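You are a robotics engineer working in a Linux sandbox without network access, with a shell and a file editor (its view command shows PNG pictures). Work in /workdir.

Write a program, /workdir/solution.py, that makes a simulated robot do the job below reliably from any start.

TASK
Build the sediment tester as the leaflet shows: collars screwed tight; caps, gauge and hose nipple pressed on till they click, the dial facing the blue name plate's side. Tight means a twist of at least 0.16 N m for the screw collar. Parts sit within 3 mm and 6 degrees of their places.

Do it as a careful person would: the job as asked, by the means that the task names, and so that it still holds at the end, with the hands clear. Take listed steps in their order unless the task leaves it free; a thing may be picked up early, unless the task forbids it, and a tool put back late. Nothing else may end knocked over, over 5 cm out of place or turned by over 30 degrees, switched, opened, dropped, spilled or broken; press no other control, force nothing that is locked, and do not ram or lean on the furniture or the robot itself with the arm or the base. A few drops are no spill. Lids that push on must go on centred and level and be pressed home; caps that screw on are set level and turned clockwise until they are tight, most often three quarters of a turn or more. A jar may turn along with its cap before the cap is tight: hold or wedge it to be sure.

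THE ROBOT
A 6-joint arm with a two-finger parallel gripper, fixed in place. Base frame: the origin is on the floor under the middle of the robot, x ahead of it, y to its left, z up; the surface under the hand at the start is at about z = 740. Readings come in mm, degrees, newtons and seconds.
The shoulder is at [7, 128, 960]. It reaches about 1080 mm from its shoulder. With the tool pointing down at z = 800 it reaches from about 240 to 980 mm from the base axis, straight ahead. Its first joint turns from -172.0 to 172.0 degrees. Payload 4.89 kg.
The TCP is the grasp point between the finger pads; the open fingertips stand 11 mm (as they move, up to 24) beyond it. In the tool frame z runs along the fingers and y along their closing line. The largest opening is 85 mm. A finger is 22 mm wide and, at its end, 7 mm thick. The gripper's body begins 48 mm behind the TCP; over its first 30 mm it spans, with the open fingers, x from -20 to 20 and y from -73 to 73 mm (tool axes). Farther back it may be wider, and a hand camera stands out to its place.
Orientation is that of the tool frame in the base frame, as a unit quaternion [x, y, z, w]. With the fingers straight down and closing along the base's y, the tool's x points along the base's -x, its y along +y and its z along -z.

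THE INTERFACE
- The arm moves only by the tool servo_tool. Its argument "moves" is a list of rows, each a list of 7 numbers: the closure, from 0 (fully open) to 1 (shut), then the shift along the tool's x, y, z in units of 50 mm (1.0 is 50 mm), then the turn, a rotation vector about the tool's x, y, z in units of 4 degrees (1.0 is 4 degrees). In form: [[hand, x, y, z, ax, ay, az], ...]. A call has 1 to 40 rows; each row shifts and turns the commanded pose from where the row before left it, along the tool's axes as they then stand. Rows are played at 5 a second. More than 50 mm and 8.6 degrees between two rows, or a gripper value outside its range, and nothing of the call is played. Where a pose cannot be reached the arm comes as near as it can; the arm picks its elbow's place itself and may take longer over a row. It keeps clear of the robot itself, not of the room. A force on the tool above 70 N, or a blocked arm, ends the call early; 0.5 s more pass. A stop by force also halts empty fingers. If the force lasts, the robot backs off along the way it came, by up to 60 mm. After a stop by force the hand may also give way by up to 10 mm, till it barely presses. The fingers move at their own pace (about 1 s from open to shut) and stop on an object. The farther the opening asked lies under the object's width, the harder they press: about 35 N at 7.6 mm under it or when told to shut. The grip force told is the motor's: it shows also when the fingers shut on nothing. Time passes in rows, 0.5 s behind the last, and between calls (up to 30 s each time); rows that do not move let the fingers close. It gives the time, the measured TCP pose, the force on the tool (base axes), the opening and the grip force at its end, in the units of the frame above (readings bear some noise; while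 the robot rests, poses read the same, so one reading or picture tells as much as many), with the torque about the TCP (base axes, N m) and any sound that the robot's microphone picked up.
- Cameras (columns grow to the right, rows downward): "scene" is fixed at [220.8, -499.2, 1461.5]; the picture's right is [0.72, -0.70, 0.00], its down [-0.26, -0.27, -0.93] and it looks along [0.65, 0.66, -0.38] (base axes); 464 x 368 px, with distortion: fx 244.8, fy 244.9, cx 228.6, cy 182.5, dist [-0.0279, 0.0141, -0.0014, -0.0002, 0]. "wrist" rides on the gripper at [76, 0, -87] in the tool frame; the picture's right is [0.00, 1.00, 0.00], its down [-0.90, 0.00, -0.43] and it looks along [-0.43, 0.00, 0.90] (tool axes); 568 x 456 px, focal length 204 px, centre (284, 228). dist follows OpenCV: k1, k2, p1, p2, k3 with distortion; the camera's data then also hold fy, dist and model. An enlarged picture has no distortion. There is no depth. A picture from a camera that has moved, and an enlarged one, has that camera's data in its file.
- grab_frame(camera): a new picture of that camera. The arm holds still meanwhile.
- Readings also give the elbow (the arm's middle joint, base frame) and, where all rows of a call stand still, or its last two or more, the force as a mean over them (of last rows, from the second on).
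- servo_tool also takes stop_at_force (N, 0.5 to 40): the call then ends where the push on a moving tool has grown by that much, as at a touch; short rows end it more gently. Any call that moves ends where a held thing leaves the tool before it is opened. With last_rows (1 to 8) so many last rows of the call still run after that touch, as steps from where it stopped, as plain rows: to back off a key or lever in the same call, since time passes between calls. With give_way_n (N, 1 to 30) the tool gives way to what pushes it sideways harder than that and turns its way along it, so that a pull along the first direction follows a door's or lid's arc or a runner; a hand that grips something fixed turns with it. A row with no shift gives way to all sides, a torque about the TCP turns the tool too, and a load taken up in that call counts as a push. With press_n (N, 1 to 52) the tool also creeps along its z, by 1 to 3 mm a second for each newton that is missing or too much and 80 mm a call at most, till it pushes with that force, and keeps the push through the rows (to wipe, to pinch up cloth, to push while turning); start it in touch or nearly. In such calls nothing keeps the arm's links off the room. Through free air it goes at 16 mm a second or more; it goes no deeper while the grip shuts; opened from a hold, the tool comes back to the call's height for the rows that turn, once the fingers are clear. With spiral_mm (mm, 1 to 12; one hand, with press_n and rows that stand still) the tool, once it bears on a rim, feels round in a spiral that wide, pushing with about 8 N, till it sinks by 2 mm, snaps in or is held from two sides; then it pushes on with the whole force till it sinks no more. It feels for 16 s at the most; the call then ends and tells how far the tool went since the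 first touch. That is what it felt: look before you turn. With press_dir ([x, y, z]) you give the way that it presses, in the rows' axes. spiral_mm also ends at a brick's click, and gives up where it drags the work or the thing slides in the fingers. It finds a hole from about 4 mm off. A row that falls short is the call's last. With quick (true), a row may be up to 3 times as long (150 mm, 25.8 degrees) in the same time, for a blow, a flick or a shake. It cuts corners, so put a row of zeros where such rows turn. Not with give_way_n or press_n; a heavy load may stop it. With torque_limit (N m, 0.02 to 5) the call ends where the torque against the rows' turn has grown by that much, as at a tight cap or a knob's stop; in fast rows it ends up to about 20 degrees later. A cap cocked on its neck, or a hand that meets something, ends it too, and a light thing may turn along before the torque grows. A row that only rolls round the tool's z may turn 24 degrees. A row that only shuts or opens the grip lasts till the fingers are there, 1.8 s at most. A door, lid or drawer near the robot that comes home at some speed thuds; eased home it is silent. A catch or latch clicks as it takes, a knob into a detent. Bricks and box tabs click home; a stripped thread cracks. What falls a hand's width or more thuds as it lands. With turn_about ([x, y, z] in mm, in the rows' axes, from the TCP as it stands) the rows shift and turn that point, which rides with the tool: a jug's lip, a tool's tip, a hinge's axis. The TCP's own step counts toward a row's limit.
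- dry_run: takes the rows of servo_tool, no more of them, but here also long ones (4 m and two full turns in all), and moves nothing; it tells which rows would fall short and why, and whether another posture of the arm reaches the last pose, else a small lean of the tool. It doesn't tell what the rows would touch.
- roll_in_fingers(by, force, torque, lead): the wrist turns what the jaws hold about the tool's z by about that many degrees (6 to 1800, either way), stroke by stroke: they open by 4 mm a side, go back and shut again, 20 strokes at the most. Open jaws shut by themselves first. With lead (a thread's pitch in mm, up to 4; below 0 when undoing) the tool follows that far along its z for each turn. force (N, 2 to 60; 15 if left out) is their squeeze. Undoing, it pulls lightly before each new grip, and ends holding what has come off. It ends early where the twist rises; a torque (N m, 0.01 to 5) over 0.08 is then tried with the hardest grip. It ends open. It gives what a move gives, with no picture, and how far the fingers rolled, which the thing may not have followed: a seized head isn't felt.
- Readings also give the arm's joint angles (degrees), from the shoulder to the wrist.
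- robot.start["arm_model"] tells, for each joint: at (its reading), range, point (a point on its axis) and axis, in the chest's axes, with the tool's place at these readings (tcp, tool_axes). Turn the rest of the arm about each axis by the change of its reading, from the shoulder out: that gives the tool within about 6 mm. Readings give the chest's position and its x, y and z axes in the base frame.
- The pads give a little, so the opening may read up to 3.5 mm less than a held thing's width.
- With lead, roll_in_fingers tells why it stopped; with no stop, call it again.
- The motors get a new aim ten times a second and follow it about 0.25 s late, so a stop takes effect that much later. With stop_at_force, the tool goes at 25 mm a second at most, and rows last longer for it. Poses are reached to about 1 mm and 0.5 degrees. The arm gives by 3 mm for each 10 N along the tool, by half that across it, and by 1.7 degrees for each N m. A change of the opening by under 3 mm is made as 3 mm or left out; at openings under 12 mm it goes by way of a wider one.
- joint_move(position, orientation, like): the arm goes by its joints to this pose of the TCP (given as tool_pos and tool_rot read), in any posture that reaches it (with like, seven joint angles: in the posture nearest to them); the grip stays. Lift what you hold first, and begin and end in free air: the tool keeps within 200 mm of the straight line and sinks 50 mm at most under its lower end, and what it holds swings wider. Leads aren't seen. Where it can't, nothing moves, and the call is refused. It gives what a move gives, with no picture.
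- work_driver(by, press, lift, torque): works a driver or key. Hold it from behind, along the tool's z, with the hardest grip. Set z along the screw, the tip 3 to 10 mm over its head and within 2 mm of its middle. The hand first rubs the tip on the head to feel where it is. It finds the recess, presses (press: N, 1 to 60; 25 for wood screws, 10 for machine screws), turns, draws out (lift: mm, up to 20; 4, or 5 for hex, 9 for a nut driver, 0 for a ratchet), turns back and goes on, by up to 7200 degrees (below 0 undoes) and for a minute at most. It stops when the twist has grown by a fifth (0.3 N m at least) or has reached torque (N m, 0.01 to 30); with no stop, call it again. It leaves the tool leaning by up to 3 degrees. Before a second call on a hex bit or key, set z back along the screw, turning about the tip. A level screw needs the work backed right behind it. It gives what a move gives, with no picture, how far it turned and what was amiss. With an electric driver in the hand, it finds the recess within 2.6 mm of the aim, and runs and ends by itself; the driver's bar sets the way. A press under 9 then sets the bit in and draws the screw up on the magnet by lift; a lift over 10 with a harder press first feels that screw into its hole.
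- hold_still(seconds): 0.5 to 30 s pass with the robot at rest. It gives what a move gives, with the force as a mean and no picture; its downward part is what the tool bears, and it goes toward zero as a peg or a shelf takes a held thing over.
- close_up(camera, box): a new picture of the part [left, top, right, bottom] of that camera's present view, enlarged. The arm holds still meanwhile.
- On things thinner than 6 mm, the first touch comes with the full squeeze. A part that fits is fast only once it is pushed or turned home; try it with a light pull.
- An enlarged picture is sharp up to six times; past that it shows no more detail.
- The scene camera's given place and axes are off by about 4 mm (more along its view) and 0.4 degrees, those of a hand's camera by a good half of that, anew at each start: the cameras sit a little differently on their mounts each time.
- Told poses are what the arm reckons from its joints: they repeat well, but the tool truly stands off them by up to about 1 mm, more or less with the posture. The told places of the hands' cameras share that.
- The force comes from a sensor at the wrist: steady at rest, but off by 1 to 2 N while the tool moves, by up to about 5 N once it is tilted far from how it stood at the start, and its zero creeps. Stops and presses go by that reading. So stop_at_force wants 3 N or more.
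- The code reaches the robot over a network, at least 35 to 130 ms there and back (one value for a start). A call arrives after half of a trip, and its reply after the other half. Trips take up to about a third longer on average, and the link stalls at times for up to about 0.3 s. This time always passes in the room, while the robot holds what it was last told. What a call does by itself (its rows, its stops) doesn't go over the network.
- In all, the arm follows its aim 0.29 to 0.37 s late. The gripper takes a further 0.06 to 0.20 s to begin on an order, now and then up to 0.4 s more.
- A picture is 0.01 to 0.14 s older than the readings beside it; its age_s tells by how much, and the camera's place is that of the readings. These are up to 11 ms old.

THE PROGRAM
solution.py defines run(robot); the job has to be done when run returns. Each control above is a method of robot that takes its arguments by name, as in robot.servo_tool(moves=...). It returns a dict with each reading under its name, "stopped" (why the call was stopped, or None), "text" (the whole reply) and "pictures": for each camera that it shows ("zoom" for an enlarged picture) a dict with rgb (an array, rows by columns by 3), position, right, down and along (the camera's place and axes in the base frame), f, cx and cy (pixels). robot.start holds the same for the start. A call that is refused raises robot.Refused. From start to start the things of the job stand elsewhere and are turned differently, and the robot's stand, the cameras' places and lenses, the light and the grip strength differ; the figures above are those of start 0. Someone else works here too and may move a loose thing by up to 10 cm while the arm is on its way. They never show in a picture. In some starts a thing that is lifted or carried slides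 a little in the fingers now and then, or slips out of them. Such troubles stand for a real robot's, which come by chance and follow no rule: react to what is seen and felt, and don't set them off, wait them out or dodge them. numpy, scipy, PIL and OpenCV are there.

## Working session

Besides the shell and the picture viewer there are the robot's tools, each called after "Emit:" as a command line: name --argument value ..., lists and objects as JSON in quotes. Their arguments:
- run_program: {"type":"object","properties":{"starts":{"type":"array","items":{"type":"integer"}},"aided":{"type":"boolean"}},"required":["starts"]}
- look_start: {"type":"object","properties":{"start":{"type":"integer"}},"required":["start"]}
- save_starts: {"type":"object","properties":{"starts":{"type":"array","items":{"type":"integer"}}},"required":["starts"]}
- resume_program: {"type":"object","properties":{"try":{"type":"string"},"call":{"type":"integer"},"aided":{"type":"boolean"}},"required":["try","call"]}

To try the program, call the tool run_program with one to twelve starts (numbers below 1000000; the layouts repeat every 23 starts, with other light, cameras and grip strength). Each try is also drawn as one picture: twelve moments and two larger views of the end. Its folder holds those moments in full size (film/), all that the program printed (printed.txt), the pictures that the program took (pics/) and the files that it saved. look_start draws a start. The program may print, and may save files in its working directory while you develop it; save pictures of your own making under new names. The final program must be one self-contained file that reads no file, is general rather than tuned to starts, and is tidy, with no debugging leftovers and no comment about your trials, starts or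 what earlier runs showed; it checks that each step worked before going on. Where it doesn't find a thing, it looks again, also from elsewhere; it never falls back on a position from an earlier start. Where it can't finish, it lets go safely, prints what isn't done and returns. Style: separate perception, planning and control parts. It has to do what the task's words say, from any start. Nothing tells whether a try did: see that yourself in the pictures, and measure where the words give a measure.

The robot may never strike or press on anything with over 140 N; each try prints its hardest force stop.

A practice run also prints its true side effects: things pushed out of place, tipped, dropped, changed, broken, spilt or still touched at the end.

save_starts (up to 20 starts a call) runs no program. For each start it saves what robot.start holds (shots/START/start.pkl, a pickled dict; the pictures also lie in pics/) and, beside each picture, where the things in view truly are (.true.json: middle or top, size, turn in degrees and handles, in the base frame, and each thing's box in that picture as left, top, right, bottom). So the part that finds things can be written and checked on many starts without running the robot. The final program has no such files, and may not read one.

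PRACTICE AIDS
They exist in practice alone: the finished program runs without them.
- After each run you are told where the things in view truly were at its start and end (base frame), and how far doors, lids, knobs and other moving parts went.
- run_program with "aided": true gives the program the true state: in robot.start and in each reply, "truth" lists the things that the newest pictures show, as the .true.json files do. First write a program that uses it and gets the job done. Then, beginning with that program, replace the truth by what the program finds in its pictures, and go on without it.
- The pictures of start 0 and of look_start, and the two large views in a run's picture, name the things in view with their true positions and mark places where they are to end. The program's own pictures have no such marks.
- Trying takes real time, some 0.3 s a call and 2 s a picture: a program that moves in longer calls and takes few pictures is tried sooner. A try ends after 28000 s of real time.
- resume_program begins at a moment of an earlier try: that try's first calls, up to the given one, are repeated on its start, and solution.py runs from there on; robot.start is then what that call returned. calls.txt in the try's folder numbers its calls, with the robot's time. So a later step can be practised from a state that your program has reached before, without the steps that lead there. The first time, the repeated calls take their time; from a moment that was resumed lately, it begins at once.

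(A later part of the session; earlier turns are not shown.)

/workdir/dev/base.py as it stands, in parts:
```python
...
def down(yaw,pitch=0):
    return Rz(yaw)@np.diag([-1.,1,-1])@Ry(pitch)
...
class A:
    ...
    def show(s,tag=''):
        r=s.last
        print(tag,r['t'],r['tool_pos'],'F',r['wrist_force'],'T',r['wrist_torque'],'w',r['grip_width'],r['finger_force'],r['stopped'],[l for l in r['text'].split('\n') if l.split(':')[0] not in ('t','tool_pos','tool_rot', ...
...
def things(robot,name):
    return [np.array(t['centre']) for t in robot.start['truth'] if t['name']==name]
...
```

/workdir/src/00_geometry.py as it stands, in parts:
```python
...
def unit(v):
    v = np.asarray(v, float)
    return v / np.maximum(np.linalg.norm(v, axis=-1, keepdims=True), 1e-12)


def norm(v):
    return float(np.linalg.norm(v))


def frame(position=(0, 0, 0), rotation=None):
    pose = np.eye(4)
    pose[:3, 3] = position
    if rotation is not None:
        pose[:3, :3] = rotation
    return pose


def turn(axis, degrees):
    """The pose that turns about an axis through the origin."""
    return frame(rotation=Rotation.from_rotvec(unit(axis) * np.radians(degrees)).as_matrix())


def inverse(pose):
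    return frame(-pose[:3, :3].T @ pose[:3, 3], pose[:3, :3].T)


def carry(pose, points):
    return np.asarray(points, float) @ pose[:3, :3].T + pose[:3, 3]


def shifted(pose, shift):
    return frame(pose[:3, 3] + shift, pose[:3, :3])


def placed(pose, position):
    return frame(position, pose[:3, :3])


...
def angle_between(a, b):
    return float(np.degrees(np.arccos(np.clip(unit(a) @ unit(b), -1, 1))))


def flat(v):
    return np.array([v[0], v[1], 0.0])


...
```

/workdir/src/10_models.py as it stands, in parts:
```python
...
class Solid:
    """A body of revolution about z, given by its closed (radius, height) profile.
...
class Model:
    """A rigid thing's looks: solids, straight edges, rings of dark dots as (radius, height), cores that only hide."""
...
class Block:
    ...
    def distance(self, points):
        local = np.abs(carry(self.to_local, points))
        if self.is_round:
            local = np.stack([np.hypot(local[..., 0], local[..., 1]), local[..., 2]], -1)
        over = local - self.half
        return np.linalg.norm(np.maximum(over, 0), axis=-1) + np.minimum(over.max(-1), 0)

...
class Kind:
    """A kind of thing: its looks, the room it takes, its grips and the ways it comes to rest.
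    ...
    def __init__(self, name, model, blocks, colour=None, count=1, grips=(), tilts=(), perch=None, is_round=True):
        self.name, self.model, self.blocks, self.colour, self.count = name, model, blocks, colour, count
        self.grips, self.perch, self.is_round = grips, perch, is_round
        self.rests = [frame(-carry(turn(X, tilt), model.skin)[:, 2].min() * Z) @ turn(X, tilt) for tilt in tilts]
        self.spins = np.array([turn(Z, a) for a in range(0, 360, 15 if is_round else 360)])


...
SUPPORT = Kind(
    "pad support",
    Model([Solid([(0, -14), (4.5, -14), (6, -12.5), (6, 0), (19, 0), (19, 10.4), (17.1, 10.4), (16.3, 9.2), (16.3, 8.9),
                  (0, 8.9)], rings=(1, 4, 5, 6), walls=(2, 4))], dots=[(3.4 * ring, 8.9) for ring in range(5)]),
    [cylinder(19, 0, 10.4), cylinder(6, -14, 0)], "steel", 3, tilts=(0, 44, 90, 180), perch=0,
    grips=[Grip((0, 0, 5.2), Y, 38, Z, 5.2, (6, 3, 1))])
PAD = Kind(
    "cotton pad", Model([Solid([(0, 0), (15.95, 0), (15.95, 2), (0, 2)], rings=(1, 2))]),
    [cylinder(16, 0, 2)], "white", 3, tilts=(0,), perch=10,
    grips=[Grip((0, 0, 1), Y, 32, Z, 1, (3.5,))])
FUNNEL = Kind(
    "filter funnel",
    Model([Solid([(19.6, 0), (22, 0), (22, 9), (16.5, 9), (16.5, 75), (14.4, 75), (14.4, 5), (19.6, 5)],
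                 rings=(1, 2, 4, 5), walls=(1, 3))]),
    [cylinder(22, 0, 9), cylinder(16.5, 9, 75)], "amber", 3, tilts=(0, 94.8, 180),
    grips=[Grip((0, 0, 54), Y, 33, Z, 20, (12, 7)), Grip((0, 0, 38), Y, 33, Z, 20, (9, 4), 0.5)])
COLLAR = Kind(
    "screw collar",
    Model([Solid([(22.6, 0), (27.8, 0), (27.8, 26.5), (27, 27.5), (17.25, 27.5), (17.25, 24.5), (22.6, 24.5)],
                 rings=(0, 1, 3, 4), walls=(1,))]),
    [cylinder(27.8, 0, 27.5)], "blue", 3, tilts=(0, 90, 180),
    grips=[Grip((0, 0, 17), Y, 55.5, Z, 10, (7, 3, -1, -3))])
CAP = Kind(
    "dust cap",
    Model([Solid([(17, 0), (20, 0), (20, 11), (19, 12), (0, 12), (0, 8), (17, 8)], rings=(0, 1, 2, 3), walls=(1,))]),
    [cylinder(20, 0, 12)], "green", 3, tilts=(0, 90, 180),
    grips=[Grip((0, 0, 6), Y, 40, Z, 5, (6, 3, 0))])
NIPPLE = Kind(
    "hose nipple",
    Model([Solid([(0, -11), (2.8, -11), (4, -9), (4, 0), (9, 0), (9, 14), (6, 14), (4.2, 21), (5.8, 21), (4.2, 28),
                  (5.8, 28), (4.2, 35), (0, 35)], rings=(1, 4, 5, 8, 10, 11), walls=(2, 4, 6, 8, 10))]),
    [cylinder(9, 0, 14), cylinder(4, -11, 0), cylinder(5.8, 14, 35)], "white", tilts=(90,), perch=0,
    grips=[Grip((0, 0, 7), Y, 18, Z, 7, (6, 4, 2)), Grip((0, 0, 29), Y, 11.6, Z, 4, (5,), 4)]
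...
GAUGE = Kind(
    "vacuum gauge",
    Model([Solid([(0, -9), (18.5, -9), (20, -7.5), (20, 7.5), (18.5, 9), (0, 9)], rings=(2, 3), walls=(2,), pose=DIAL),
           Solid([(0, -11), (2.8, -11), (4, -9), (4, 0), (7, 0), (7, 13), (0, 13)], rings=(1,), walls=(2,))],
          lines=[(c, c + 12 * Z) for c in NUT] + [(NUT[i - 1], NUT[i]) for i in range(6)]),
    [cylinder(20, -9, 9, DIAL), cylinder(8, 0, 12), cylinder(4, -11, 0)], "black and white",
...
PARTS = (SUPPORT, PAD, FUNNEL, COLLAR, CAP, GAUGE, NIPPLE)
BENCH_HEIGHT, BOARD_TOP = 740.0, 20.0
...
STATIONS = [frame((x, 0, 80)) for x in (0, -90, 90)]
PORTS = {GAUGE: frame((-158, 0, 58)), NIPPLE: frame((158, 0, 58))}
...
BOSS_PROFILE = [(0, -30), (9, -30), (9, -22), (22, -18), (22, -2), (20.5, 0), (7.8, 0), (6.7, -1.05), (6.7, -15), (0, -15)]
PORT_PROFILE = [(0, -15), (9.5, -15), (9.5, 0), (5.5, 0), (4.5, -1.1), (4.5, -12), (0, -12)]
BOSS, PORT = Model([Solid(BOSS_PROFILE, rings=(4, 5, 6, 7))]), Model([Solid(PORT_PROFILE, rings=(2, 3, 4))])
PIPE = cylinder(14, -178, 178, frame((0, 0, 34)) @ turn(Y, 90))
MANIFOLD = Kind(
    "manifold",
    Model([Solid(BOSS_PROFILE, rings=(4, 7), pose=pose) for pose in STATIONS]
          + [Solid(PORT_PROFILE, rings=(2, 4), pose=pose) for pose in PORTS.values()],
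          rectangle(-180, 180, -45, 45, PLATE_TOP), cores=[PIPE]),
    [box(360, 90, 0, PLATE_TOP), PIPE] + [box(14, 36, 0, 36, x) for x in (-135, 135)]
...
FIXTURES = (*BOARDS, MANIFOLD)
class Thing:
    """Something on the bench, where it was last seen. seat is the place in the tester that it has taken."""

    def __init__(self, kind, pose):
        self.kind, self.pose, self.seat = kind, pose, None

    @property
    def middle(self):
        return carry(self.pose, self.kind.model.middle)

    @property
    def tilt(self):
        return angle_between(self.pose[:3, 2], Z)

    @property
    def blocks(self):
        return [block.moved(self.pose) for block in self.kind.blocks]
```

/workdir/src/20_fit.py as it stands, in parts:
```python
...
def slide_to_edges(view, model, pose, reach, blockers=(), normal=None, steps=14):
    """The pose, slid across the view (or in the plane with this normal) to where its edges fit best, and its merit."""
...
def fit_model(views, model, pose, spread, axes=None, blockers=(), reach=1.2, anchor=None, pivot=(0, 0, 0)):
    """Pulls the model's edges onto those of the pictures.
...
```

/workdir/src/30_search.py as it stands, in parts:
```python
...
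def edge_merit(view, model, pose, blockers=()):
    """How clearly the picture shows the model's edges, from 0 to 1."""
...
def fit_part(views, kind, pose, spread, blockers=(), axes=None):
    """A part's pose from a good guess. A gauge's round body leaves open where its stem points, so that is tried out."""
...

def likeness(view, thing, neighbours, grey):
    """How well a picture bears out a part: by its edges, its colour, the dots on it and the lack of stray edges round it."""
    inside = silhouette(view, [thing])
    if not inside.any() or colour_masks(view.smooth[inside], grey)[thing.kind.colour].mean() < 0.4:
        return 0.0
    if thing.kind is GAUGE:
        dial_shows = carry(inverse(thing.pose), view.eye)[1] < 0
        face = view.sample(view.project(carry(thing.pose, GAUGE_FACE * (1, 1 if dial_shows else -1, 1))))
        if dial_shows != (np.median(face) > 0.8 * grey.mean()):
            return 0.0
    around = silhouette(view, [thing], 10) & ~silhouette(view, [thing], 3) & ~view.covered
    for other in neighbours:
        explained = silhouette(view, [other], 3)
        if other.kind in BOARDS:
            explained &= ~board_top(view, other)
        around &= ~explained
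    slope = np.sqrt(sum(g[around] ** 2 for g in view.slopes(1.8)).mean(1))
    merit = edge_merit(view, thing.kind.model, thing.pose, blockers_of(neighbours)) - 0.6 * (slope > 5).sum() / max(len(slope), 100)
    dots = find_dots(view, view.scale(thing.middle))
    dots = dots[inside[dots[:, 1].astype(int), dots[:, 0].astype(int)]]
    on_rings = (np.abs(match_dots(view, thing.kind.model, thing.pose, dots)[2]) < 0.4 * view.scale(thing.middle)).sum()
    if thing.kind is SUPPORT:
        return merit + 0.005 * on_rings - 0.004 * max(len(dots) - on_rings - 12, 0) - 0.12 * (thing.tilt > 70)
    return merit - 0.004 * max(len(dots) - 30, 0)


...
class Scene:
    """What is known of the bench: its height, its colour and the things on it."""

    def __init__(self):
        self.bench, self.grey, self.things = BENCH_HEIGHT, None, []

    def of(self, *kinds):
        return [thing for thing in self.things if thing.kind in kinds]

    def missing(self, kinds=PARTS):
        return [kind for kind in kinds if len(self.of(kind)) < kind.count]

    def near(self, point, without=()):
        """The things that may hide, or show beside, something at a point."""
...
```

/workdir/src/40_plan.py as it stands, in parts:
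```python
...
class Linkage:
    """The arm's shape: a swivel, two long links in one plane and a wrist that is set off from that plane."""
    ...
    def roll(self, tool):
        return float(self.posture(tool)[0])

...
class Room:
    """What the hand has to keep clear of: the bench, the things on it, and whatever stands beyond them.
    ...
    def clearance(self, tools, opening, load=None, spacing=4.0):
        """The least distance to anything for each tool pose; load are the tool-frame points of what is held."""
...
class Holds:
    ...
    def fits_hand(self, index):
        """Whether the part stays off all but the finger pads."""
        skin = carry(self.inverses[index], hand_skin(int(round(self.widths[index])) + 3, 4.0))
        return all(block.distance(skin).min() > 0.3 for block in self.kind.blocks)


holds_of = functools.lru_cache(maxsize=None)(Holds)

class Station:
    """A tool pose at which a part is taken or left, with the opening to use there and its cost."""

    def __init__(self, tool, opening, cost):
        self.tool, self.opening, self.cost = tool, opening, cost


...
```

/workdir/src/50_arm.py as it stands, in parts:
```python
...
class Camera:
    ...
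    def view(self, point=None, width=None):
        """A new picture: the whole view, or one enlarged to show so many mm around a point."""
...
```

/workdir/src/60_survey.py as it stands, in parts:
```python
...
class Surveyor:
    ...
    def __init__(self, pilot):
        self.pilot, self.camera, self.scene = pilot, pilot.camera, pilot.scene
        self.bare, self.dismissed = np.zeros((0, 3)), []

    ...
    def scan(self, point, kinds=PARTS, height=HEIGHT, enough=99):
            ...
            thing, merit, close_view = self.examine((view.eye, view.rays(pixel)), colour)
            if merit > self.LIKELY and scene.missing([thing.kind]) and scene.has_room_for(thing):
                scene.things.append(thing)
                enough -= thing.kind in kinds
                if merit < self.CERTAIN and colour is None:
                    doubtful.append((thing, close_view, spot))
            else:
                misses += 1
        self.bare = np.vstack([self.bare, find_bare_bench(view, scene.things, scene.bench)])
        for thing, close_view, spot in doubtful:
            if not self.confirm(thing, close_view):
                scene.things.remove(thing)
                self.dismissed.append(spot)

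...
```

```bash
cd /workdir && for r in 016 017 018 019 020; do echo "== $r"; awk '/^def letgo/{f=1} f' runs/${r}_start0/solution.py | tail -n +3 | cut -c1-220; done; grep -v view runs/018_start0/log.txt | cut -c1-200 | tail -50
```

```text
== 016
def run(robot):
    setup(robot)
    B=np.array([603.2,293.4,821.1])
    log('J',arm.joints,arm.reply["joints allow a turn about the tool's z of"])
    def look():
        v=cam.view(B+20*Z,90); f=fit_model([v],COLLAR,frame([*B[:2],arm.position[2]-42.6]),np.array([.5,.5,5,1,1,.01]),blockers=[(FUNNEL,frame([*B[:2],826.2]))],reach=3); log('COL',f.pose[:3,3]-B,f.pose[:3,2],f.support)
    look()
    for stroke in range(4):
        arm.grip(63)
        back=arm.joints[5]+150
        arm.follow([arm.aim@turn(Z,-back*k/4) for k in (1,2,3,4)],swing=20)
        log('J',arm.joints)
        arm.grip(0); log('GRIP',arm.opening)
        for k in range(5):
            arm.follow([arm.aim@turn(Z,60)],swing=8,press_n=5,torque_limit=.25)
            log('TURN',stroke,k,arm.joints[5],arm.position,arm.reply['wrist_torque'],arm.reply['text'][:0])
            if arm.reply['stopped']: break
        look()
        if arm.reply['stopped']: break
== 017
def run(robot):
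    setup(robot)
    B=np.array([603.2,293.4,821.1])
    log('J',arm.joints,list(arm.reply.keys()))
    def look():
        v=cam.view(B+20*Z,90); f=fit_model([v],COLLAR,frame([*B[:2],arm.position[2]-42.6]),np.array([.5,.5,5,1,1,.01]),blockers=[(FUNNEL,frame([*B[:2],826.2]))],reach=3); log('COL',f.pose[:3,3]-B,f.pose[:3,2],f.support)
    look()
    for stroke in range(4):
        arm.grip(63)
        back=arm.joints[5]+150
        arm.follow([arm.aim@turn(Z,-back*k/4) for k in (1,2,3,4)],swing=20)
        log('J',arm.joints)
        arm.grip(0); log('GRIP',arm.opening)
        for k in range(5):
            arm.follow([arm.aim@turn(Z,60)],swing=8,press_n=5,torque_limit=.25)
            log('TURN',stroke,k,arm.joints[5],arm.position,arm.reply['wrist_torque'],arm.reply['text'][:0])
            if arm.reply['stopped']: break
        look()
        if arm.reply['stopped']: break
== 018
def run(robot):
    setup(robot)
    arm.follow([shifted(arm.aim,1.5*Z)@turn(Z,30)],swing=6)
    for k in range(45):
        arm.follow([arm.aim@turn(Z,3)],swing=3,rest=1)
        log('TURN',k,arm.joints[5],arm.position[2],arm.reply['wrist_torque'],arm.force)
        if k==12 or (arm.reply['wrist_torque'][2]>.25 and 'done' not in dir()):
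            done=1
            arm.rest(2); arm.grip(63); arm.grip(0)
        if 'crack' in arm.reply['text']: break
== 019
def run(robot):
    setup(robot)
    arm.follow([shifted(arm.aim,1.5*Z)@turn(Z,30)],swing=6)
    for k in range(45):
        arm.follow([arm.aim@turn(Z,3)],swing=3,rest=1)
        log('TURN',k,arm.joints[5],arm.position[2],arm.reply['wrist_torque'],arm.force)
        if k==12 or (arm.reply['wrist_torque'][2]>.25 and 'done' not in dir()):
            done=1
            arm.rest(2); arm.grip(63); arm.grip(0)
        if 'crack' in arm.reply['text']: break
== 020
def creep(n,H,P):
    for k in range(n):
        arm.follow([shifted(arm.aim,-1.2*Z)],rest=1)
        log('CREEP',k,carry(arm.pose,H[:3,3])-P,arm.force,arm.clicked)
        if arm.force[2]>38: break
    arm.follow([shifted(arm.aim,arm.force[2]*.3*Z)],step=3)
    for k in range(3):
        arm.follow([shifted(arm.aim,.8*Z)],rest=1); log('PULL',carry(arm.pose,H[:3,3])-P,arm.force)
    arm.follow([shifted(arm.aim,-2.4*Z)],step=3)
def grasp_at(m,T,g,w,extra=10):
    arm.grip(w+extra); back=-g[:3,2]
    over(shifted(g,50*back),950); arm.follow([shifted(g,5*back)],step=15); arm.settle(g,np.array([0,0,20.]),.3)
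    arm.grip(0); log('GRIP',arm.opening); H=inverse(arm.pose)@T
    arm.follow([shifted(arm.aim,20*Z)],step=8,rest=0); arm.follow([shifted(arm.aim,60*Z)]); return H
def inhand2(m,H):
    v=cam.view(carry(arm.pose@H,m.skin.mean(0)),75)
    f=fit_model([v],m,v.tool@H,np.array([2,1,2,3,5,3]),axes=v.tool,pivot=m.skin.mean(0),reach=2)
    H2=inverse(v.tool)@f.pose; log('HAND',H[:3,3],H[:3,2],'->',H2[:3,3],H2[:3,2],f.support); return H2
def look(m,T):
    c=carry(T,m.skin.mean(0)); vs=[]
    for k,(d,sl) in enumerate(((170,0),(170,35))):
        over(cam.tool_for(c,d,0,0,sl),850); vs.append(cam.view(c,85))
    T,_=slide_to_edges(vs[0],m,T,8,normal=Z)
    f=fit_model(vs,m,T,np.array([5,5,2,1,1,10]),pivot=m.skin.mean(0),reach=2.5); log('LOOK',f.pose[:3,3],f.pose[:3,2],f.support); return f.pose
def run(robot):
    setup(robot); yaw=-31
    letgo(64,110)
    F=locate(FUNNEL,frame((603.2,293.3,826.2)),yaw,75,width=110,spread=np.array([3,3,2,2,2,.01])); P=carry(F,[0,0,75])
    T=locate(CAP,frame((390.4,499.9,761)),45,12)
    H=pick(CAP,T,45,40,3)
    H=put(CAP,H,P,yaw,3,8); creep(22,H,P); letgo(52)
    locate(CAP,frame(P-10*Z),yaw,12)
    G=locate(PORT,M@frame((-158,0,58)),yaw,width=40)[:3,3]; N=locate(PORT,M@frame((158,0,58)),yaw,width=40)[:3,3]
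    for m,T,w,Pt in ((NIPPLE,with_axis((751.7,60.5,750),(-.878,-.479,0),(.479,-.878,0)),18,N),(GAUGE,with_axis((754,-71.4,750),(-.42,.907,0),(-.907,-.42,0)),40,G)):
        T=look(m,T); a=T[:3,2]; c=carry(T,[0,0,12 if m is NIPPLE else 32])
        if m is NIPPLE: g=tool_down(c+(fingertip(46)-6)*Z,bearing(a)+90); w0=46
        else: g=tool_down(c+(fingertip(40)-5)*Z,25); w0=40
        log('CALLS',_calls[0])
        H=grasp_at(m,T,g,w0); goal=frame((600,0,c[2]))@turn(Z,(211 if m is NIPPLE else 149)-bearing(a))@frame(-c)@T
        g=goal@inverse(H); over(shifted(g,8*Z),900); arm.touch(-12*Z); letgo(w0+10)
        T=look(m,goal); a=unit(flat(T[:3,2])); c=carry(T,[0,0,8 if m is NIPPLE else 32])
        g=tool_down((0,0,0),bearing(-a),45); g=placed(g,c-g[:3,2]*(fingertip(w)-(4 if m is NIPPLE else 4))+(2.5*Z))
        log('CALLS',_calls[0])
        H=inhand2(m,grasp_at(m,T,g,w))
        ty=59+180-90 if m is GAUGE else 0
        goal=frame(Pt)@turn(Z,59)
        if m is NIPPLE: goal=min((frame(Pt)@turn(Z,s) for s in range(0,360,10)),key=lambda q:(q@inverse(H))[:3,2]@heading(149))
        g=goal@inverse(H); log('PLACE',g[:3,2],g[:3,0]); arm.follow([shifted(arm.aim,150*Z)]); over(shifted(g,40*Z),1000); H=inhand2(m,H); g=goal@inverse(H)
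        arm.follow([shifted(g,16*Z)],step=12); arm.settle(shifted(g,14*Z),H[:3,3]); t=arm.touch(-17*Z); log('PUT',t,carry(arm.pose,H[:3,3])-Pt)
        creep(22,H,Pt); arm.grip(w+12); arm.follow([shifted(arm.aim,-60*arm.aim[:3,2])]); cam.view(Pt+15*Z,90)
   #25 t68 [603.4 293.2 864.7] F [-0.7 -0.3  0. ] Tz -0.01 w 0.0 28.0
TURN 20 139.9 864.7 [0.02, -0.09, -0.01] [-0.7 -0.3  0. ]
   #26 t69 [603.4 293.2 864.7] F [-0.4  0.5 -0.4] Tz 0.01 w 0.0 27.5
TURN 21 142.7 864.7 [-0.09, -0.04, 0.01] [-0.4  0.5 -0.4]
   #27 t70 [603.4 293.2 864.7] F [ 0.3 -0.5  0. ] Tz -0.02 w 0.0 27.5
TURN 22 145.9 864.7 [0.06, 0.06, -0.02] [ 0.3 -0.5  0. ]
   #28 t71 [603.4 293.2 864.8] F [-0.4 -0.6  0.7] Tz 0.01 w 0.0 28.3
TURN 23 148.8 864.8 [0.08, -0.06, 0.01] [-0.4 -0.6  0.7]
   #29 t72 [603.4 293.2 864.8] F [ 0.4  0.  -0.1] Tz -0.01 w 0.0 28.3
TURN 24 151.9 864.8 [-0.01, 0.07, -0.01] [ 0.4  0.  -0.1]
   #30 t73 [603.5 293.2 864.9] F [-0.2  0.1  0.1] Tz 0.01 w 0.0 28.3
TURN 25 155.0 864.9 [-0.02, -0.02, 0.01] [-0.2  0.1  0.1]
   #31 t74 [603.5 293.2 864.9] F [ 0.5 -0.1 -0.2] Tz -0.01 w 0.0 27.8
TURN 26 157.7 864.9 [-0.01, 0.09, -0.01] [ 0.5 -0.1 -0.2]
   #32 t76 [603.5 293.2 864.9] F [0.2 0.2 0. ] Tz 0.0 w 0.0 28.3
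TURN 27 160.8 864.9 [-0.03, 0.05, 0.0] [0.2 0.2 0. ]
   #33 t77 [603.5 293.2 864.9] F [1.1 0.7 0. ] Tz 0.01 w 0.0 27.9
TURN 28 163.6 864.9 [-0.12, 0.15, 0.01] [1.1 0.7 0. ]
   #34 t78 [603.5 293.1 864.9] F [0.6 0.5 0. ] Tz 0.0 w 0.0 28.5
TURN 29 166.6 864.9 [-0.09, 0.11, 0.0] [0.6 0.5 0. ]
   #35 t79 [603.5 293.1 864.9] F [1.  0.4 0.5] Tz 0.0 w 0.0 27.7
TURN 30 169.7 864.9 [-0.07, 0.16, 0.0] [1.  0.4 0.5]
   #36 t80 [603.5 293.1 864.9] F [ 0.5  0.  -0.7] Tz 0.0 w 0.0 27.6
TURN 31 172.9 864.9 [-0.01, 0.09, 0.0] [ 0.5  0.  -0.7]
   #37 t82 [604.3 292.3 865.1] F [ 0.5 -0.5 -0.4] Tz -0.01 w 0.0 29.2
TURN 32 175.5 865.1 [0.05, 0.07, -0.01] [ 0.5 -0.5 -0.4]
   #38 t82 [604.3 292.3 865.2] F [ 0.6 -0.4 -0.6] Tz 0.0 w 0.0 28.3 out of reach, approached as far as the arm can: row 1 (row 1: joint 6 at its end (1 is at the shoulder); short by 1.0 mm and 3.0 deg
TURN 33 175.5 865.2 [0.04, 0.09, 0.0] [ 0.6 -0.4 -0.6]
   #39 t84 [604.7 290.3 865.5] F [0.5 0.8 0.2] Tz 0.01 w 0.0 28.3
TURN 34 175.1 865.5 [-0.16, 0.08, 0.01] [0.5 0.8 0.2]
   #40 t85 [604.8 288.9 865. ] F [0.6 0.7 0. ] Tz 0.02 w 0.0 28.1
TURN 35 175.5 865.0 [-0.11, 0.11, 0.02] [0.6 0.7 0. ]
   #41 t86 [604.9 287.7 865.4] F [ 0.2  0.  -0.5] Tz -0.01 w 0.0 28.8
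TURN 36 175.2 865.4 [0.0, 0.04, -0.01] [ 0.2  0.  -0.5]
   #42 t87 [605.1 286.3 865.3] F [ 0.5 -0.2 -0.4] Tz -0.01 w 0.0 28.0
TURN 37 175.6 865.3 [0.01, 0.08, -0.01] [ 0.5 -0.2 -0.4]
   #43 t88 [606.1 285.  865.4] F [-0.4  0.1  0.2] Tz 0.0 w 0.0 28.3
TURN 38 175.3 865.4 [-0.02, -0.03, 0.0] [-0.4  0.1  0.2]
   #44 t89 [606.2 283.2 865.5] F [ 0.   1.4 -0.4] Tz 0.02 w 0.0 27.9
TURN 39 175.1 865.5 [-0.18, 0.03, 0.02] [ 0.   1.4 -0.4]
   #45 t91 [606.3 282.1 865.4] F [ 0.3  0.8 -0.5] Tz -0.01 w 0.0 27.6
TURN 40 175.4 865.4 [-0.12, 0.07, -0.01] [ 0.3  0.8 -0.5]
   #46 t92 [607.3 281.2 865.3] F [ 0.3  0.4 -0.6] Tz 0.0 w 0.0 28.1
TURN 41 175.1 865.3 [-0.05, 0.08, 0.0] [ 0.3  0.4 -0.6]
   #47 t93 [607.  279.6 865.6] F [ 0.4  0.  -0.5] Tz 0.0 w 0.0 27.9
TURN 42 175.5 865.6 [-0.02, 0.08, 0.0] [ 0.4  0.  -0.5]
   #48 t94 [607.2 278.1 865.3] F [ 0.3  0.7 -0.1] Tz 0.01 w 0.0 28.1
TURN 43 175.2 865.3 [-0.1, 0.07, 0.01] [ 0.3  0.7 -0.1]
   #49 t95 [608.2 276.4 865.7] F [ 0.   0.3 -0.7] Tz 0.01 w 0.0 28.1
TURN 44 175.5 865.7 [-0.06, 0.02, 0.01] [ 0.   0.3 -0.7]
```

```bash
cd /workdir && grep -v view runs/017_start0/log.txt | cut -c1-230 | grep -v '^TURN' | tail -32; grep '^TURN' runs/019_start0/log.txt | sed -n 1,32p | cut -c1-70 | awk 'NR%2==0'; grep -h "left the tool" runs/*/log.txt | cut -c1-260 | head -3
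```

```text
J [ 15.7  26.5 100.6 127.2  89.9  46.4] ['stopped', 'text', 't', 'tool_pos', 'tool_rot', 'wrist_force', 'wrist_torque', 'grip_width', 'finger_force', 'joint angles', 'elbow', 'chest position', 'chest axes', '2.34 times; it has an 
COL [ 0.22 -0.27 -2.11] [-0. -0.  1.] 0.7849462365591398
   #2 t169 [603.7 292.9 862.1] F [-0.2  0.1  0.2] Tz -0.02 w 63.6 0.1
   #3 t172 [603.8 292.8 862.1] F [0.3 0.3 0. ] Tz 0.0 w 63.6 0.0
J [  15.7   26.5  100.6  127.3   89.9 -150.2]
   #4 t174 [603.8 292.9 862.3] F [0.4 0.4 0.1] Tz -0.01 w 55.2 33.8
GRIP 55.2
   #5 t176 [603.5 292.6 861.8] F [-1.1 -0.2  4.5] Tz 0.04 w 55.2 33.9
   #6 t179 [603.2 292.7 861.1] F [-0.5  0.2  5.2] Tz 0.04 w 55.2 33.6
   #7 t182 [603.1 293.1 860.6] F [-2.6  1.9  4.5] Tz 0.02 w 55.2 33.8
   #8 t184 [603.2 293.3 860. ] F [-2.7  1.5  5.9] Tz 0.03 w 55.2 34.2
   #9 t187 [603.6 293.  859.5] F [0.  3.2 4.9] Tz 0.03 w 55.2 33.3
COL [-0.2  -0.22 -4.72] [ 0.01 -0.    1.  ] 0.7790055248618785
   #11 t189 [603.6 293.1 859.5] F [ 0.1 -0.2  0.3] Tz 0.0 w 63.3 0.0
   #12 t193 [603.2 292.7 858.1] F [-0.3  0.3  0.6] Tz -0.01 w 63.3 0.2
J [  15.8   26.8  100.9  128.    90.1 -149.7]
   #13 t194 [603.3 292.9 858.4] F [-1.1  1.5  1. ] Tz -0.02 w 55.2 34.4
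GRIP 55.2
   #14 t197 [603.5 292.9 857.9] F [-2.9  1.7  5.4] Tz 0.03 w 55.2 34.4
   #15 t200 [603.6 293.1 857.4] F [-1.2  0.8  4.3] Tz 0.03 w 55.2 34.1
   #16 t202 [603.6 293.  856.9] F [-1.1  0.7  4.5] Tz 0.02 w 55.2 33.7
   #17 t205 [603.5 292.6 856.6] F [-0.2  0.   4.7] Tz 0.05 w 55.2 33.6
   #18 t207 [603.4 292.6 856.1] F [-0.6 -0.6  5.2] Tz 0.01 w 55.2 34.0
COL [-0.02 -0.19 -7.1 ] [0.01 0.   1.  ] 0.7374301675977654
   #20 t210 [603.4 292.6 856.1] F [ 0.6 -0.6  0.8] Tz -0.01 w 63.3 0.1
   #21 t214 [603.8 292.7 854.2] F [ 0.5  0.1 -0.4] Tz -0.01 w 63.3 0.1
J [  15.7   27.2  101.   128.4   89.9 -150.3]
   #22 t215 [603.9 292.8 854.4] F [ 0.4  0.1 -0. ] Tz -0.02 w 55.2 34.1
GRIP 55.2
   #23 t218 [603.5 292.5 853.9] F [-1.8  0.   5.2] Tz 0.02 w 55.2 33.9
   #24 t220 [603.2 292.7 853.4] F [-0.5  1.4  0.8] Tz -0.3 w 55.2 33.9 stopped in row 9: the torque grew by the amount asked; the commanded pose is now the measured one
COL [ 0.15  0.   -7.84] [-0. -0.  1.] 0.8192090395480226
TURN 1 -54.1 853.6 [-0.07, -0.02, 0.09] [-0.4  0.4  0. ]
TURN 3 -48.3 853.6 [-0.05, 0.06, 0.14] [0.  0.3 0.1]
TURN 5 -42.4 853.5 [-0.03, 0.07, 0.2] [0.3 0.1 0.2]
TURN 7 -36.3 853.1 [-0.03, -0.05, 0.21] [-0.5  0.2  0.1]
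TURN 9 -30.7 852.9 [-0.11, 0.05, 0.3] [ 0.1  0.5 -0.5]
TURN 11 -24.6 852.8 [-0.1, 0.06, 0.37] [-0.4  0.7  0. ]
TURN 13 -20.4 852.9 [0.08, 0.13, 1.1] [-1.5  2.3 -0.2]
TURN 15 -13.5 852.5 [-0.01, -0.04, 0.81] [-2.5  1.5 -2.2]
TURN 17 -7.3 852.5 [-0.11, 0.07, 0.67] [-1.8  2.6 -2. ]
TURN 19 -0.7 852.6 [-0.05, -0.08, 0.39] [-2.3  2.6 -2.5]
TURN 21 5.3 852.9 [-0.01, 0.06, 0.38] [ 0.8 -0.1 -2.8]
TURN 23 9.7 852.8 [0.02, -0.07, 1.11] [-2.2  2.5  0.2]
TURN 25 16.6 852.6 [0.01, 0.01, 0.79] [-1.  -0.9 -3. ]
TURN 27 22.8 852.6 [0.01, 0.11, 0.66] [ 0.6 -0.7 -2.7]
TURN 29 29.2 852.7 [-0.12, 0.13, 0.38] [ 0.1  0.1 -2.7]
TURN 31 35.4 852.9 [-0.01, 0.04, 0.36] [-0.1 -0.6  0. ]
   #159 t459 [738.4 -49.5 784.1] F [ 0.3 -0.1  0.6] Tz 0.0 w 27.3 22.0 stopped in row 3: the held thing left the tool; the commanded pose is now the measured one
```

```bash
cd /workdir && python3 - <<'EOF'
def sub(f,a,b,n=1):
    s=open(f).read(); assert s.count(a)>=1,(f,a); open(f,'w').write(s.replace(a,b) if n==0 else s.replace(a,b,n))
# ---- models
sub('src/10_models.py','''BOSS, PORT = Model([Solid(BOSS_PROFILE, rings=(4, 5, 6, 7))]), Model([Solid(PORT_PROFILE, rings=(2, 3, 4))])
''','''BOSS = Kind("station", Model([Solid(BOSS_PROFILE, rings=(4, 5, 6, 7))]), [])
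PORT = Kind("port", Model([Solid(PORT_PROFILE, rings=(2, 3, 4))]), [])
''')
sub('src/10_models.py','''        self.grips, self.perch, self.is_round = grips, perch, is_round
''','''        self.grips, self.perch, self.is_round = grips, perch, is_round
        self.top = float(model.skin[:, 2].max())
''')
sub('src/10_models.py','''    @property
    def tilt(self):''','''    @property
    def top(self):
        return carry(self.pose, self.kind.top * Z)

    @property
    def tilt(self):''')
open('src/10_models.py','a').write('''

class Fitting:
    """How a kind of part goes in. It sits on a base, at a height over that one's origin.

    Measured up from there: where it clears the base, where the close fit begins, and how high it may stop when set down.
    """

    def __init__(self, base, height, clear, entry, slack):
        self.base, self.height, self.clear, self.entry, self.slack = base, height, clear, entry, slack


# In the leaflet's order. A pad is let go where the fingertips meet the support's rim; a collar, on top of its thread.
FITTINGS = {SUPPORT: Fitting(BOSS, 0, 14, 14, 1.5), PAD: Fitting(SUPPORT, 8.9, 5, 5, 6.5),
            FUNNEL: Fitting(SUPPORT, 5.3, 5.5, 5.5, 2.2), COLLAR: Fitting(FUNNEL, -7.3, 82.5, 58, 1.5),
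            CAP: Fitting(FUNNEL, 66.7, 8.3, 8.3, 4), GAUGE: Fitting(PORT, 0, 11, 11, 5), NIPPLE: Fitting(PORT, 0, 11, 11, 5)}
PUSH_FITS = (CAP, GAUGE, NIPPLE)


class Seat:
    """The place of one part. stack holds, by kind, the station or port and what has been put on it."""

    def __init__(self, kind, stack):
        self.kind, self.stack, self.fitting = kind, stack, FITTINGS[kind]

    @property
    def part(self):
        return self.stack.get(self.kind)

    @property
    def base(self):
        return self.stack[self.fitting.base]

    @property
    def pose(self):
        site = next(iter(self.stack.values()))
        return placed(site.pose, self.base.top + (self.fitting.height - self.base.kind.top) * Z)


def seats_on(manifold):
    """All seats in the order in which they are filled."""
    stations = [{BOSS: Thing(BOSS, manifold.pose @ pose)} for pose in STATIONS]
    ports = {kind: [{PORT: Thing(PORT, manifold.pose @ pose)}] for kind, pose in PORTS.items()}
    return [Seat(kind, stack) for kind in FITTINGS for stack in ports.get(kind, stations)]
''')
# ---- perception
sub('src/30_search.py','''def likeness(view''','''def find_standing(views, thing, blockers, reach, sway=0.5):
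    """The pose of a thing that stands in the tester, and how well the first view bears it out."""
    model = thing.kind.model
    pose = slide_to_edges(views[0], model, thing.pose, reach, blockers, Z)[0]
    spread = np.array([3, 3, max(0.5, sway / 3), sway, sway, 0.01 if thing.kind.is_round else 10])
    pose = fit_model(views, model, pose, spread, blockers=blockers, reach=1.5, pivot=thing.kind.top * Z).pose
    return pose, edge_merit(views[0], model, pose, blockers)


HELD_FIT, SLID_FIT = np.array([1.5, 1, 0.8, 1, 3, 1.5]), np.array([3, 1, 3, 1.5, 6, 2])


def find_in_hand(view, kind, held):
    """A held part's pose in the tool frame, about where it was or slid and swung between the pads; with its merit."""
    tool, model = view.tool, kind.model
    best = fit_part([view], kind, tool @ held, HELD_FIT, axes=tool)
    best_merit = edge_merit(view, model, best) + 0.04
    pads = frame(15 * Z)
    swung = [tool @ pads @ turn(Y, pitch) @ inverse(pads) @ held for pitch in range(-24, 25, 8)]
    guesses = [slide_to_edges(view, model, pose, 10, normal=tool[:3, 1]) for pose in swung]
    for pose, _ in sorted(guesses, key=lambda guess: -guess[1])[:3]:
        pose = fit_part([view], kind, pose, SLID_FIT, axes=tool)
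        merit = edge_merit(view, model, pose)
        if merit > best_merit:
            best, best_merit = pose, merit
    return inverse(tool) @ best, best_merit


def likeness(view''')
# ---- planning
s=open('src/40_plan.py').read()
s=s[:s.index('class Station:')]+'''class Places:
    """Poses in which a part may be left, with their costs. It comes down into them from rise mm above.

    seat is the seat that they lie at, if any; final tells whether the part is to stay there.
    """

    def __init__(self, poses, costs, rise, seat=None, final=False):
        self.poses, self.costs, self.rise, self.seat, self.final = np.array(poses), np.array(costs, float), rise, seat, final


class Stop:
    """A tool pose at which a part is taken or left, with the opening to use there and its cost."""

    def __init__(self, tool, opening, cost):
        self.tool, self.opening, self.cost = tool, opening, cost


class Transfer:
    """A plan to move a thing: its pose in the tool frame, the grip's width, and the stops where it is taken and left."""

    def __init__(self, thing, places, held, width, take, leave, cost):
        self.thing, self.places, self.held, self.width = thing, places, held, width
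        self.take, self.leave, self.cost = take, leave, cost


STAND_OFF, LIFT, HOVER = 50.0, 25.0, 14.0


def backed(tool, distance=STAND_OFF):
    return tool @ frame((0, 0, -distance))


def stop_costs(linkage, tools, rise):
    """How awkward tool poses are, with the way up from them; a camera below the hand sees badly."""
    strain = np.maximum(linkage.strain(tools), linkage.strain(tools + frame(rise * Z) - np.eye(4)))
    return strain + 4 * np.maximum(-tools[..., 2, 0], 0)


def best_stop(room, tools, costs, width, rise, ceiling):
    """The cheapest of the tool poses where the open hand can come and go and the shut one can rise."""
    order = [i for i in np.argsort(costs) if costs[i] < ceiling]
    best, tries = None, 6
    for index, rough in zip(order, room.clearance(tools[order], width + 4, spacing=12.0) if order else []):
        tool = tools[index]
        if rough < 0.8 or costs[index] + 3 / min(rough, 10) >= ceiling or not tries:
            continue
        tries -= best is not None
        shut = room.clearance([shifted(tool, up * Z) for up in (0, rise / 3, 2 * rise / 3, rise)], width).min()
        for play in (14, 9, 5) if shut > 0.8 else ():
            gap = min(shut, room.clearance([backed(tool, back) for back in (0, 15, 32, STAND_OFF)], width + play).min())
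            cost = costs[index] + 3 / min(gap, 10) + 5 / play if gap > 0.8 else np.inf
            if cost < ceiling:
                best, ceiling = Stop(tool, width + play, cost), cost
            if gap >= min(shut, 10):
                break
    return best


def plan_leave(room, held, width, places, ceiling=40.0):
    """The cheapest stop at which a part that is held so can be left in one of the places; or None."""
    tools = places.poses @ inverse(held)
    return best_stop(room, tools, stop_costs(room.linkage, tools, places.rise) + places.costs, width, places.rise, ceiling)


def plan_transfer(room, thing, places, ceiling=25.0):
    """The cheapest way to bring a thing into one of the places; or None."""
    holds, linkage = holds_of(thing.kind), room.linkage
    starts = thing.pose @ thing.kind.spins
    steep = -np.cos(np.radians(linkage.LEAN_LIMIT))
    usable = np.nonzero(((starts[:, 2, :3] @ holds.inverses[:, :3, 2].T).min(0) < steep)
                        & ((places.poses[:, 2, :3] @ holds.inverses[:, :3, 2].T).min(0) < steep))[0]
    takes = starts @ holds.inverses[usable, None]
    take_costs = stop_costs(linkage, takes, LIFT)
    leave_costs = (stop_costs(linkage, places.poses @ holds.inverses[usable, None], places.rise) + places.costs).min(1)
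    least = 3 / 10 + 5 / 14
    bounds = holds.costs[usable] + take_costs.min(1) + leave_costs + 2 * least
    best, tries = None, 12
    for i in np.argsort(bounds):
        index, width = usable[i], holds.widths[usable[i]]
        if bounds[i] >= ceiling - 0.3 or not tries:
            break
        left = ceiling - holds.costs[index]
        take = best_stop(room, takes[i], take_costs[i], width, LIFT, left - leave_costs[i] - least)
        if take and holds.fits_hand(index):
            tries -= best is not None
            leave = plan_leave(room, holds.poses[index], width, places, left - take.cost)
            if leave:
                ceiling = holds.costs[index] + take.cost + leave.cost
                best = Transfer(thing, places, holds.poses[index], width, take, leave, ceiling)
    return best


class Planner:
    """Chooses the next move toward filling a seat."""

    def __init__(self, scene, linkage):
        self.scene, self.linkage = scene, linkage

    def room(self, without=None):
        return Room(self.linkage, self.scene.bench, self.scene.things, without)

    @staticmethod
    def seat_places(seat):
        """The seat itself; a gauge may go in somewhat askew, as it is turned true before it is pressed home."""
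        pose = shifted(seat.pose, (seat.fitting.entry if seat.kind is PAD else 0) * Z)
        angles = np.array([0, -10, 10, -20, 20]) if seat.kind is GAUGE else np.arange(0, 360, 15)
        costs = np.abs(angles) / 10 * (seat.kind is GAUGE)
        return Places([pose @ turn(Z, angle) for angle in angles], costs, seat.fitting.clear + HOVER, seat, True)

    def port_places(self, seat, thing):
        """The port with the gauge facing wrong, in those ways from which it can be taken again and set right."""
        room, final = self.room(thing), self.seat_places(seat)
        poses = [seat.pose @ turn(Z, angle) for angle in range(45, 360, 45)]
        onward = [(pose, plan_transfer(room, Thing(GAUGE, pose), final)) for pose in poses]
        onward = [(pose, transfer.cost) for pose, transfer in onward if transfer]
        return Places(*zip(*onward), final.rise, seat) if onward else None

    def bench_places(self, thing):
        """Free spots of the bench, with the part as upright as it will lie and its head toward the robot."""
        scene, base = self.scene, self.linkage.base
        others = [block for other in scene.things if other is not thing for block in other.blocks]
        spots = np.array([(x, y, scene.bench) for x, y, _ in scene.bare]).reshape(-1, 3)
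        gaps = np.min([block.distance(spots + 10 * Z) for block in others], 0)
        costs = (np.linalg.norm(spots - thing.middle, axis=1) / 200 + np.abs(np.linalg.norm(spots - base, axis=1) - 650) / 100
                 + 150 / np.clip(gaps, 1, 150))
        chosen = []
        for i in np.argsort(costs):
            if len(chosen) < 3 and gaps[i] > 60 and all(norm(spots[i] - spots[j]) > 70 for j in chosen):
                chosen.append(i)
        poses, pose_costs = [], []
        for i, rest, yaw in itertools.product(chosen, thing.kind.rests, range(0, 360, 20)):
            pose = turn(Z, yaw) @ rest
            pose = shifted(pose, spots[i] - flat(carry(pose, thing.kind.model.middle)))
            cost = costs[i] - costs[chosen[0]] + angle_between(pose[:3, 2], Z) / 30 + 2 * pose[:3, 2] @ unit(flat(spots[i] - base))
            poses += list(pose @ thing.kind.spins[::2])
            pose_costs += [cost + 2] * len(thing.kind.spins[::2])
        return Places(poses, pose_costs, LIFT) if poses else None

    def next_transfer(self, seat):
        """A move of a loose part into the seat, or else to where it can be taken better; or None."""
        loose = [thing for thing in self.scene.of(seat.kind) if thing.seat is None]
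        loose.sort(key=lambda thing: norm(thing.middle - seat.pose[:3, 3]))
        stages = [lambda thing: self.seat_places(seat), lambda thing: seat.kind is GAUGE and self.port_places(seat, thing),
                  self.bench_places]
        for stage, thing in itertools.product(stages, loose):
            places = stage(thing)
            transfer = places and plan_transfer(self.room(thing), thing, places)
            if transfer:
                return transfer
        return None
'''
open('src/40_plan.py','w').write(s)
sub('src/30_search.py','''    """What is known of the bench: its height, its colour and the things on it."""

    def __init__(self):
        self.bench, self.grey, self.things = BENCH_HEIGHT, None, []
''','''    """What is known of the bench: its height, its colour, the things on it and points where it is bare."""

    def __init__(self):
        self.bench, self.grey, self.things, self.bare = BENCH_HEIGHT, None, [], np.zeros((0, 3))
''')
sub('src/60_survey.py','self.bare, self.dismissed = np.zeros((0, 3)), []','self.dismissed = []')
sub('src/60_survey.py','self.bare = np.vstack([self.bare,','scene.bare = np.vstack([scene.bare,')
EOF
cat > dev/plan.py <<'EOF'
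import sys,time; sys.path.insert(0,'/workdir/dev')
from off import *
K={k.name:k for k in PARTS+FIXTURES+(BOSS,PORT)}
def load(run,name='scene'):
    d=pickle.load(open(glob.glob('/workdir/runs/%s*'%run)[0]+'/%s.pkl'%name,'rb'))
    s=Scene(); s.bench=d['bench']; s.grey=d['grey']; s.bare=d['bare']
    for n,p,seat in d['things']:
        t=Thing(K[n],p); t.seat=seat; s.things.append(t)
    return s,d
def link(n): return Linkage(pickle.load(open('/workdir/shots/%d/start.pkl'%(n%23),'rb')))
def desc(L,st):
    t=st.tool
    return 'lean %2.0f roll %4.0f open %.0f c %.1f'%(angle_between(t[:3,2],-Z),L.roll(t),st.opening,st.cost)
def simulate(s,L,only=None,show=print):
    P=Planner(s,L); ok=True
    for seat in seats_on(s.of(MANIFOLD)[0]):
        if only and seat.kind not in only:
            t=[t for t in s.of(seat.kind) if not t.seat][0]; t.pose=seat.pose; t.seat=seat; seat.stack[t.kind]=t; continue
        for n in range(5):
            t0=time.time(); p=P.next_transfer(seat)
            if not p: show(seat.kind.name,'NO PLAN'); ok=False; break
            t=p.thing
            show('%-13s %s tilt %3.0f %.1fs %s H %s %s | %s | %s'%(t.kind.name,np.round(t.middle),t.tilt,time.time()-t0,'seat' if p.places.final else 'port' if p.places.seat else 'park',np.round(p.held[:3,3]),np.round(p.held[:3,2],1),desc(L,p.take),desc(L,p.leave)))
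            t.pose=p.leave.tool@p.held
            if p.places.final:
                t.seat=seat; seat.stack[t.kind]=t; t.pose=shifted(seat.pose,-5.9*Z*(t.kind is COLLAR)); break
        else: ok=False
    return ok
if __name__=='__main__':
    s,d=load(sys.argv[1]); simulate(s,link(int(sys.argv[2])))
EOF
python3 dev/plan.py 023 1
```

```text
pad support   [570. 468. 752.] tilt  45 1.5s seat H [ 1. -0. 26.] [-0.3  0.  -1. ] | lean 30 roll   56 open 52 c 1.9 | lean 15 roll   -7 open 52 c 3.8
pad support   [538. 569. 752.] tilt  45 0.9s seat H [ 1. -0. 26.] [-0.3  0.  -1. ] | lean 30 roll   14 open 52 c 3.1 | lean 15 roll   -3 open 52 c 3.8
pad support   [513. 659. 752.] tilt   0 0.6s seat H [ 0. -0. 25.] [-0.  0. -1.] | lean  0 roll    1 open 52 c 0.7 | lean  0 roll    3 open 52 c 1.7
cotton pad    [421. 411. 771.] tilt   0 1.6s seat H [ 0. -0. 21.] [-0.  0. -1.] | lean  0 roll    5 open 46 c 0.8 | lean  0 roll   -7 open 46 c 3.4
cotton pad    [373. 459. 771.] tilt   0 1.6s seat H [ 0. -0. 21.] [-0.  0. -1.] | lean  0 roll   -3 open 46 c 0.7 | lean  0 roll   -3 open 46 c 3.4
cotton pad    [326. 508. 771.] tilt   0 1.4s seat H [ 0. -0. 21.] [-0.  0. -1.] | lean  0 roll    4 open 46 c 0.8 | lean  0 roll    3 open 46 c 3.4
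filter funnel [924. 147. 797.] tilt   0 0.1s seat H [ 0. -0. 65.] [-0.  0. -1.] | lean  0 roll    1 open 47 c 0.8 | lean  0 roll   -7 open 47 c 0.7
filter funnel [984.  87. 797.] tilt   0 0.1s seat H [-14.  -0.  63.] [ 0.3  0.  -1. ] | lean 15 roll  146 open 47 c 1.3 | lean 15 roll   11 open 47 c 1.0
filter funnel [1045.   27.  797.] tilt   0 0.0s seat H [-21.  -0.  61.] [ 0.4  0.  -0.9] | lean 23 roll  158 open 47 c 2.4 | lean 23 roll    3 open 47 c 1.3
screw collar  [873.  96. 774.] tilt   0 1.5s seat H [ 0. -0. 38.] [-0.  0. -1.] | lean  0 roll   12 open 70 c 0.7 | lean  0 roll   -7 open 70 c 1.4
screw collar  [933.  36. 774.] tilt   0 1.5s seat H [ 0. -0. 38.] [-0.  0. -1.] | lean  0 roll    9 open 70 c 0.7 | lean  0 roll   -3 open 70 c 1.4
screw collar  [994. -24. 774.] tilt   0 0.7s seat H [-4. -0. 37.] [ 0.3  0.  -1. ] | lean 15 roll  138 open 70 c 1.3 | lean 15 roll    3 open 70 c 2.6
dust cap      [472. 461. 766.] tilt   0 0.8s seat H [ 0. -0. 25.] [-0.  0. -1.] | lean  0 roll    6 open 54 c 1.4 | lean  0 roll   -7 open 54 c 1.2
dust cap      [425. 510. 766.] tilt   0 0.6s seat H [ 0. -0. 25.] [-0.  0. -1.] | lean  0 roll   -3 open 54 c 1.4 | lean  0 roll   -3 open 54 c 1.2
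dust cap      [377. 558. 766.] tilt   0 0.5s seat H [ 0. -0. 25.] [-0.  0. -1.] | lean  0 roll    3 open 54 c 1.4 | lean  0 roll    3 open 54 c 1.2
vacuum gauge  [771.   5. 749.] tilt  91 10.0s park H [-28.  16.  18.] [ 0.9 -0.5 -0. ] | lean  3 roll  108 open 45 c 3.6 | lean  0 roll   81 open 54 c 5.1
vacuum gauge  [ 760. -113.  749.] tilt  90 0.6s seat H [-15. -16.  40.] [ 0.6  0.5 -0.6] | lean 45 roll   20 open 54 c 6.7 | lean 52 roll   12 open 45 c 10.4
hose nipple   [828. -35. 749.] tilt  91 3.3s park H [-29.   0.  19.] [1. 0. 0.] | lean  1 roll   22 open 17 c 4.3 | lean  0 roll   12 open 21 c 4.6
hose nipple   [754. -94. 749.] tilt  90 1.7s seat H [-18.  -0.  37.] [ 0.8  0.  -0.6] | lean 38 roll   12 open 26 c 6.8 | lean 52 roll   21 open 26 c 4.2
```

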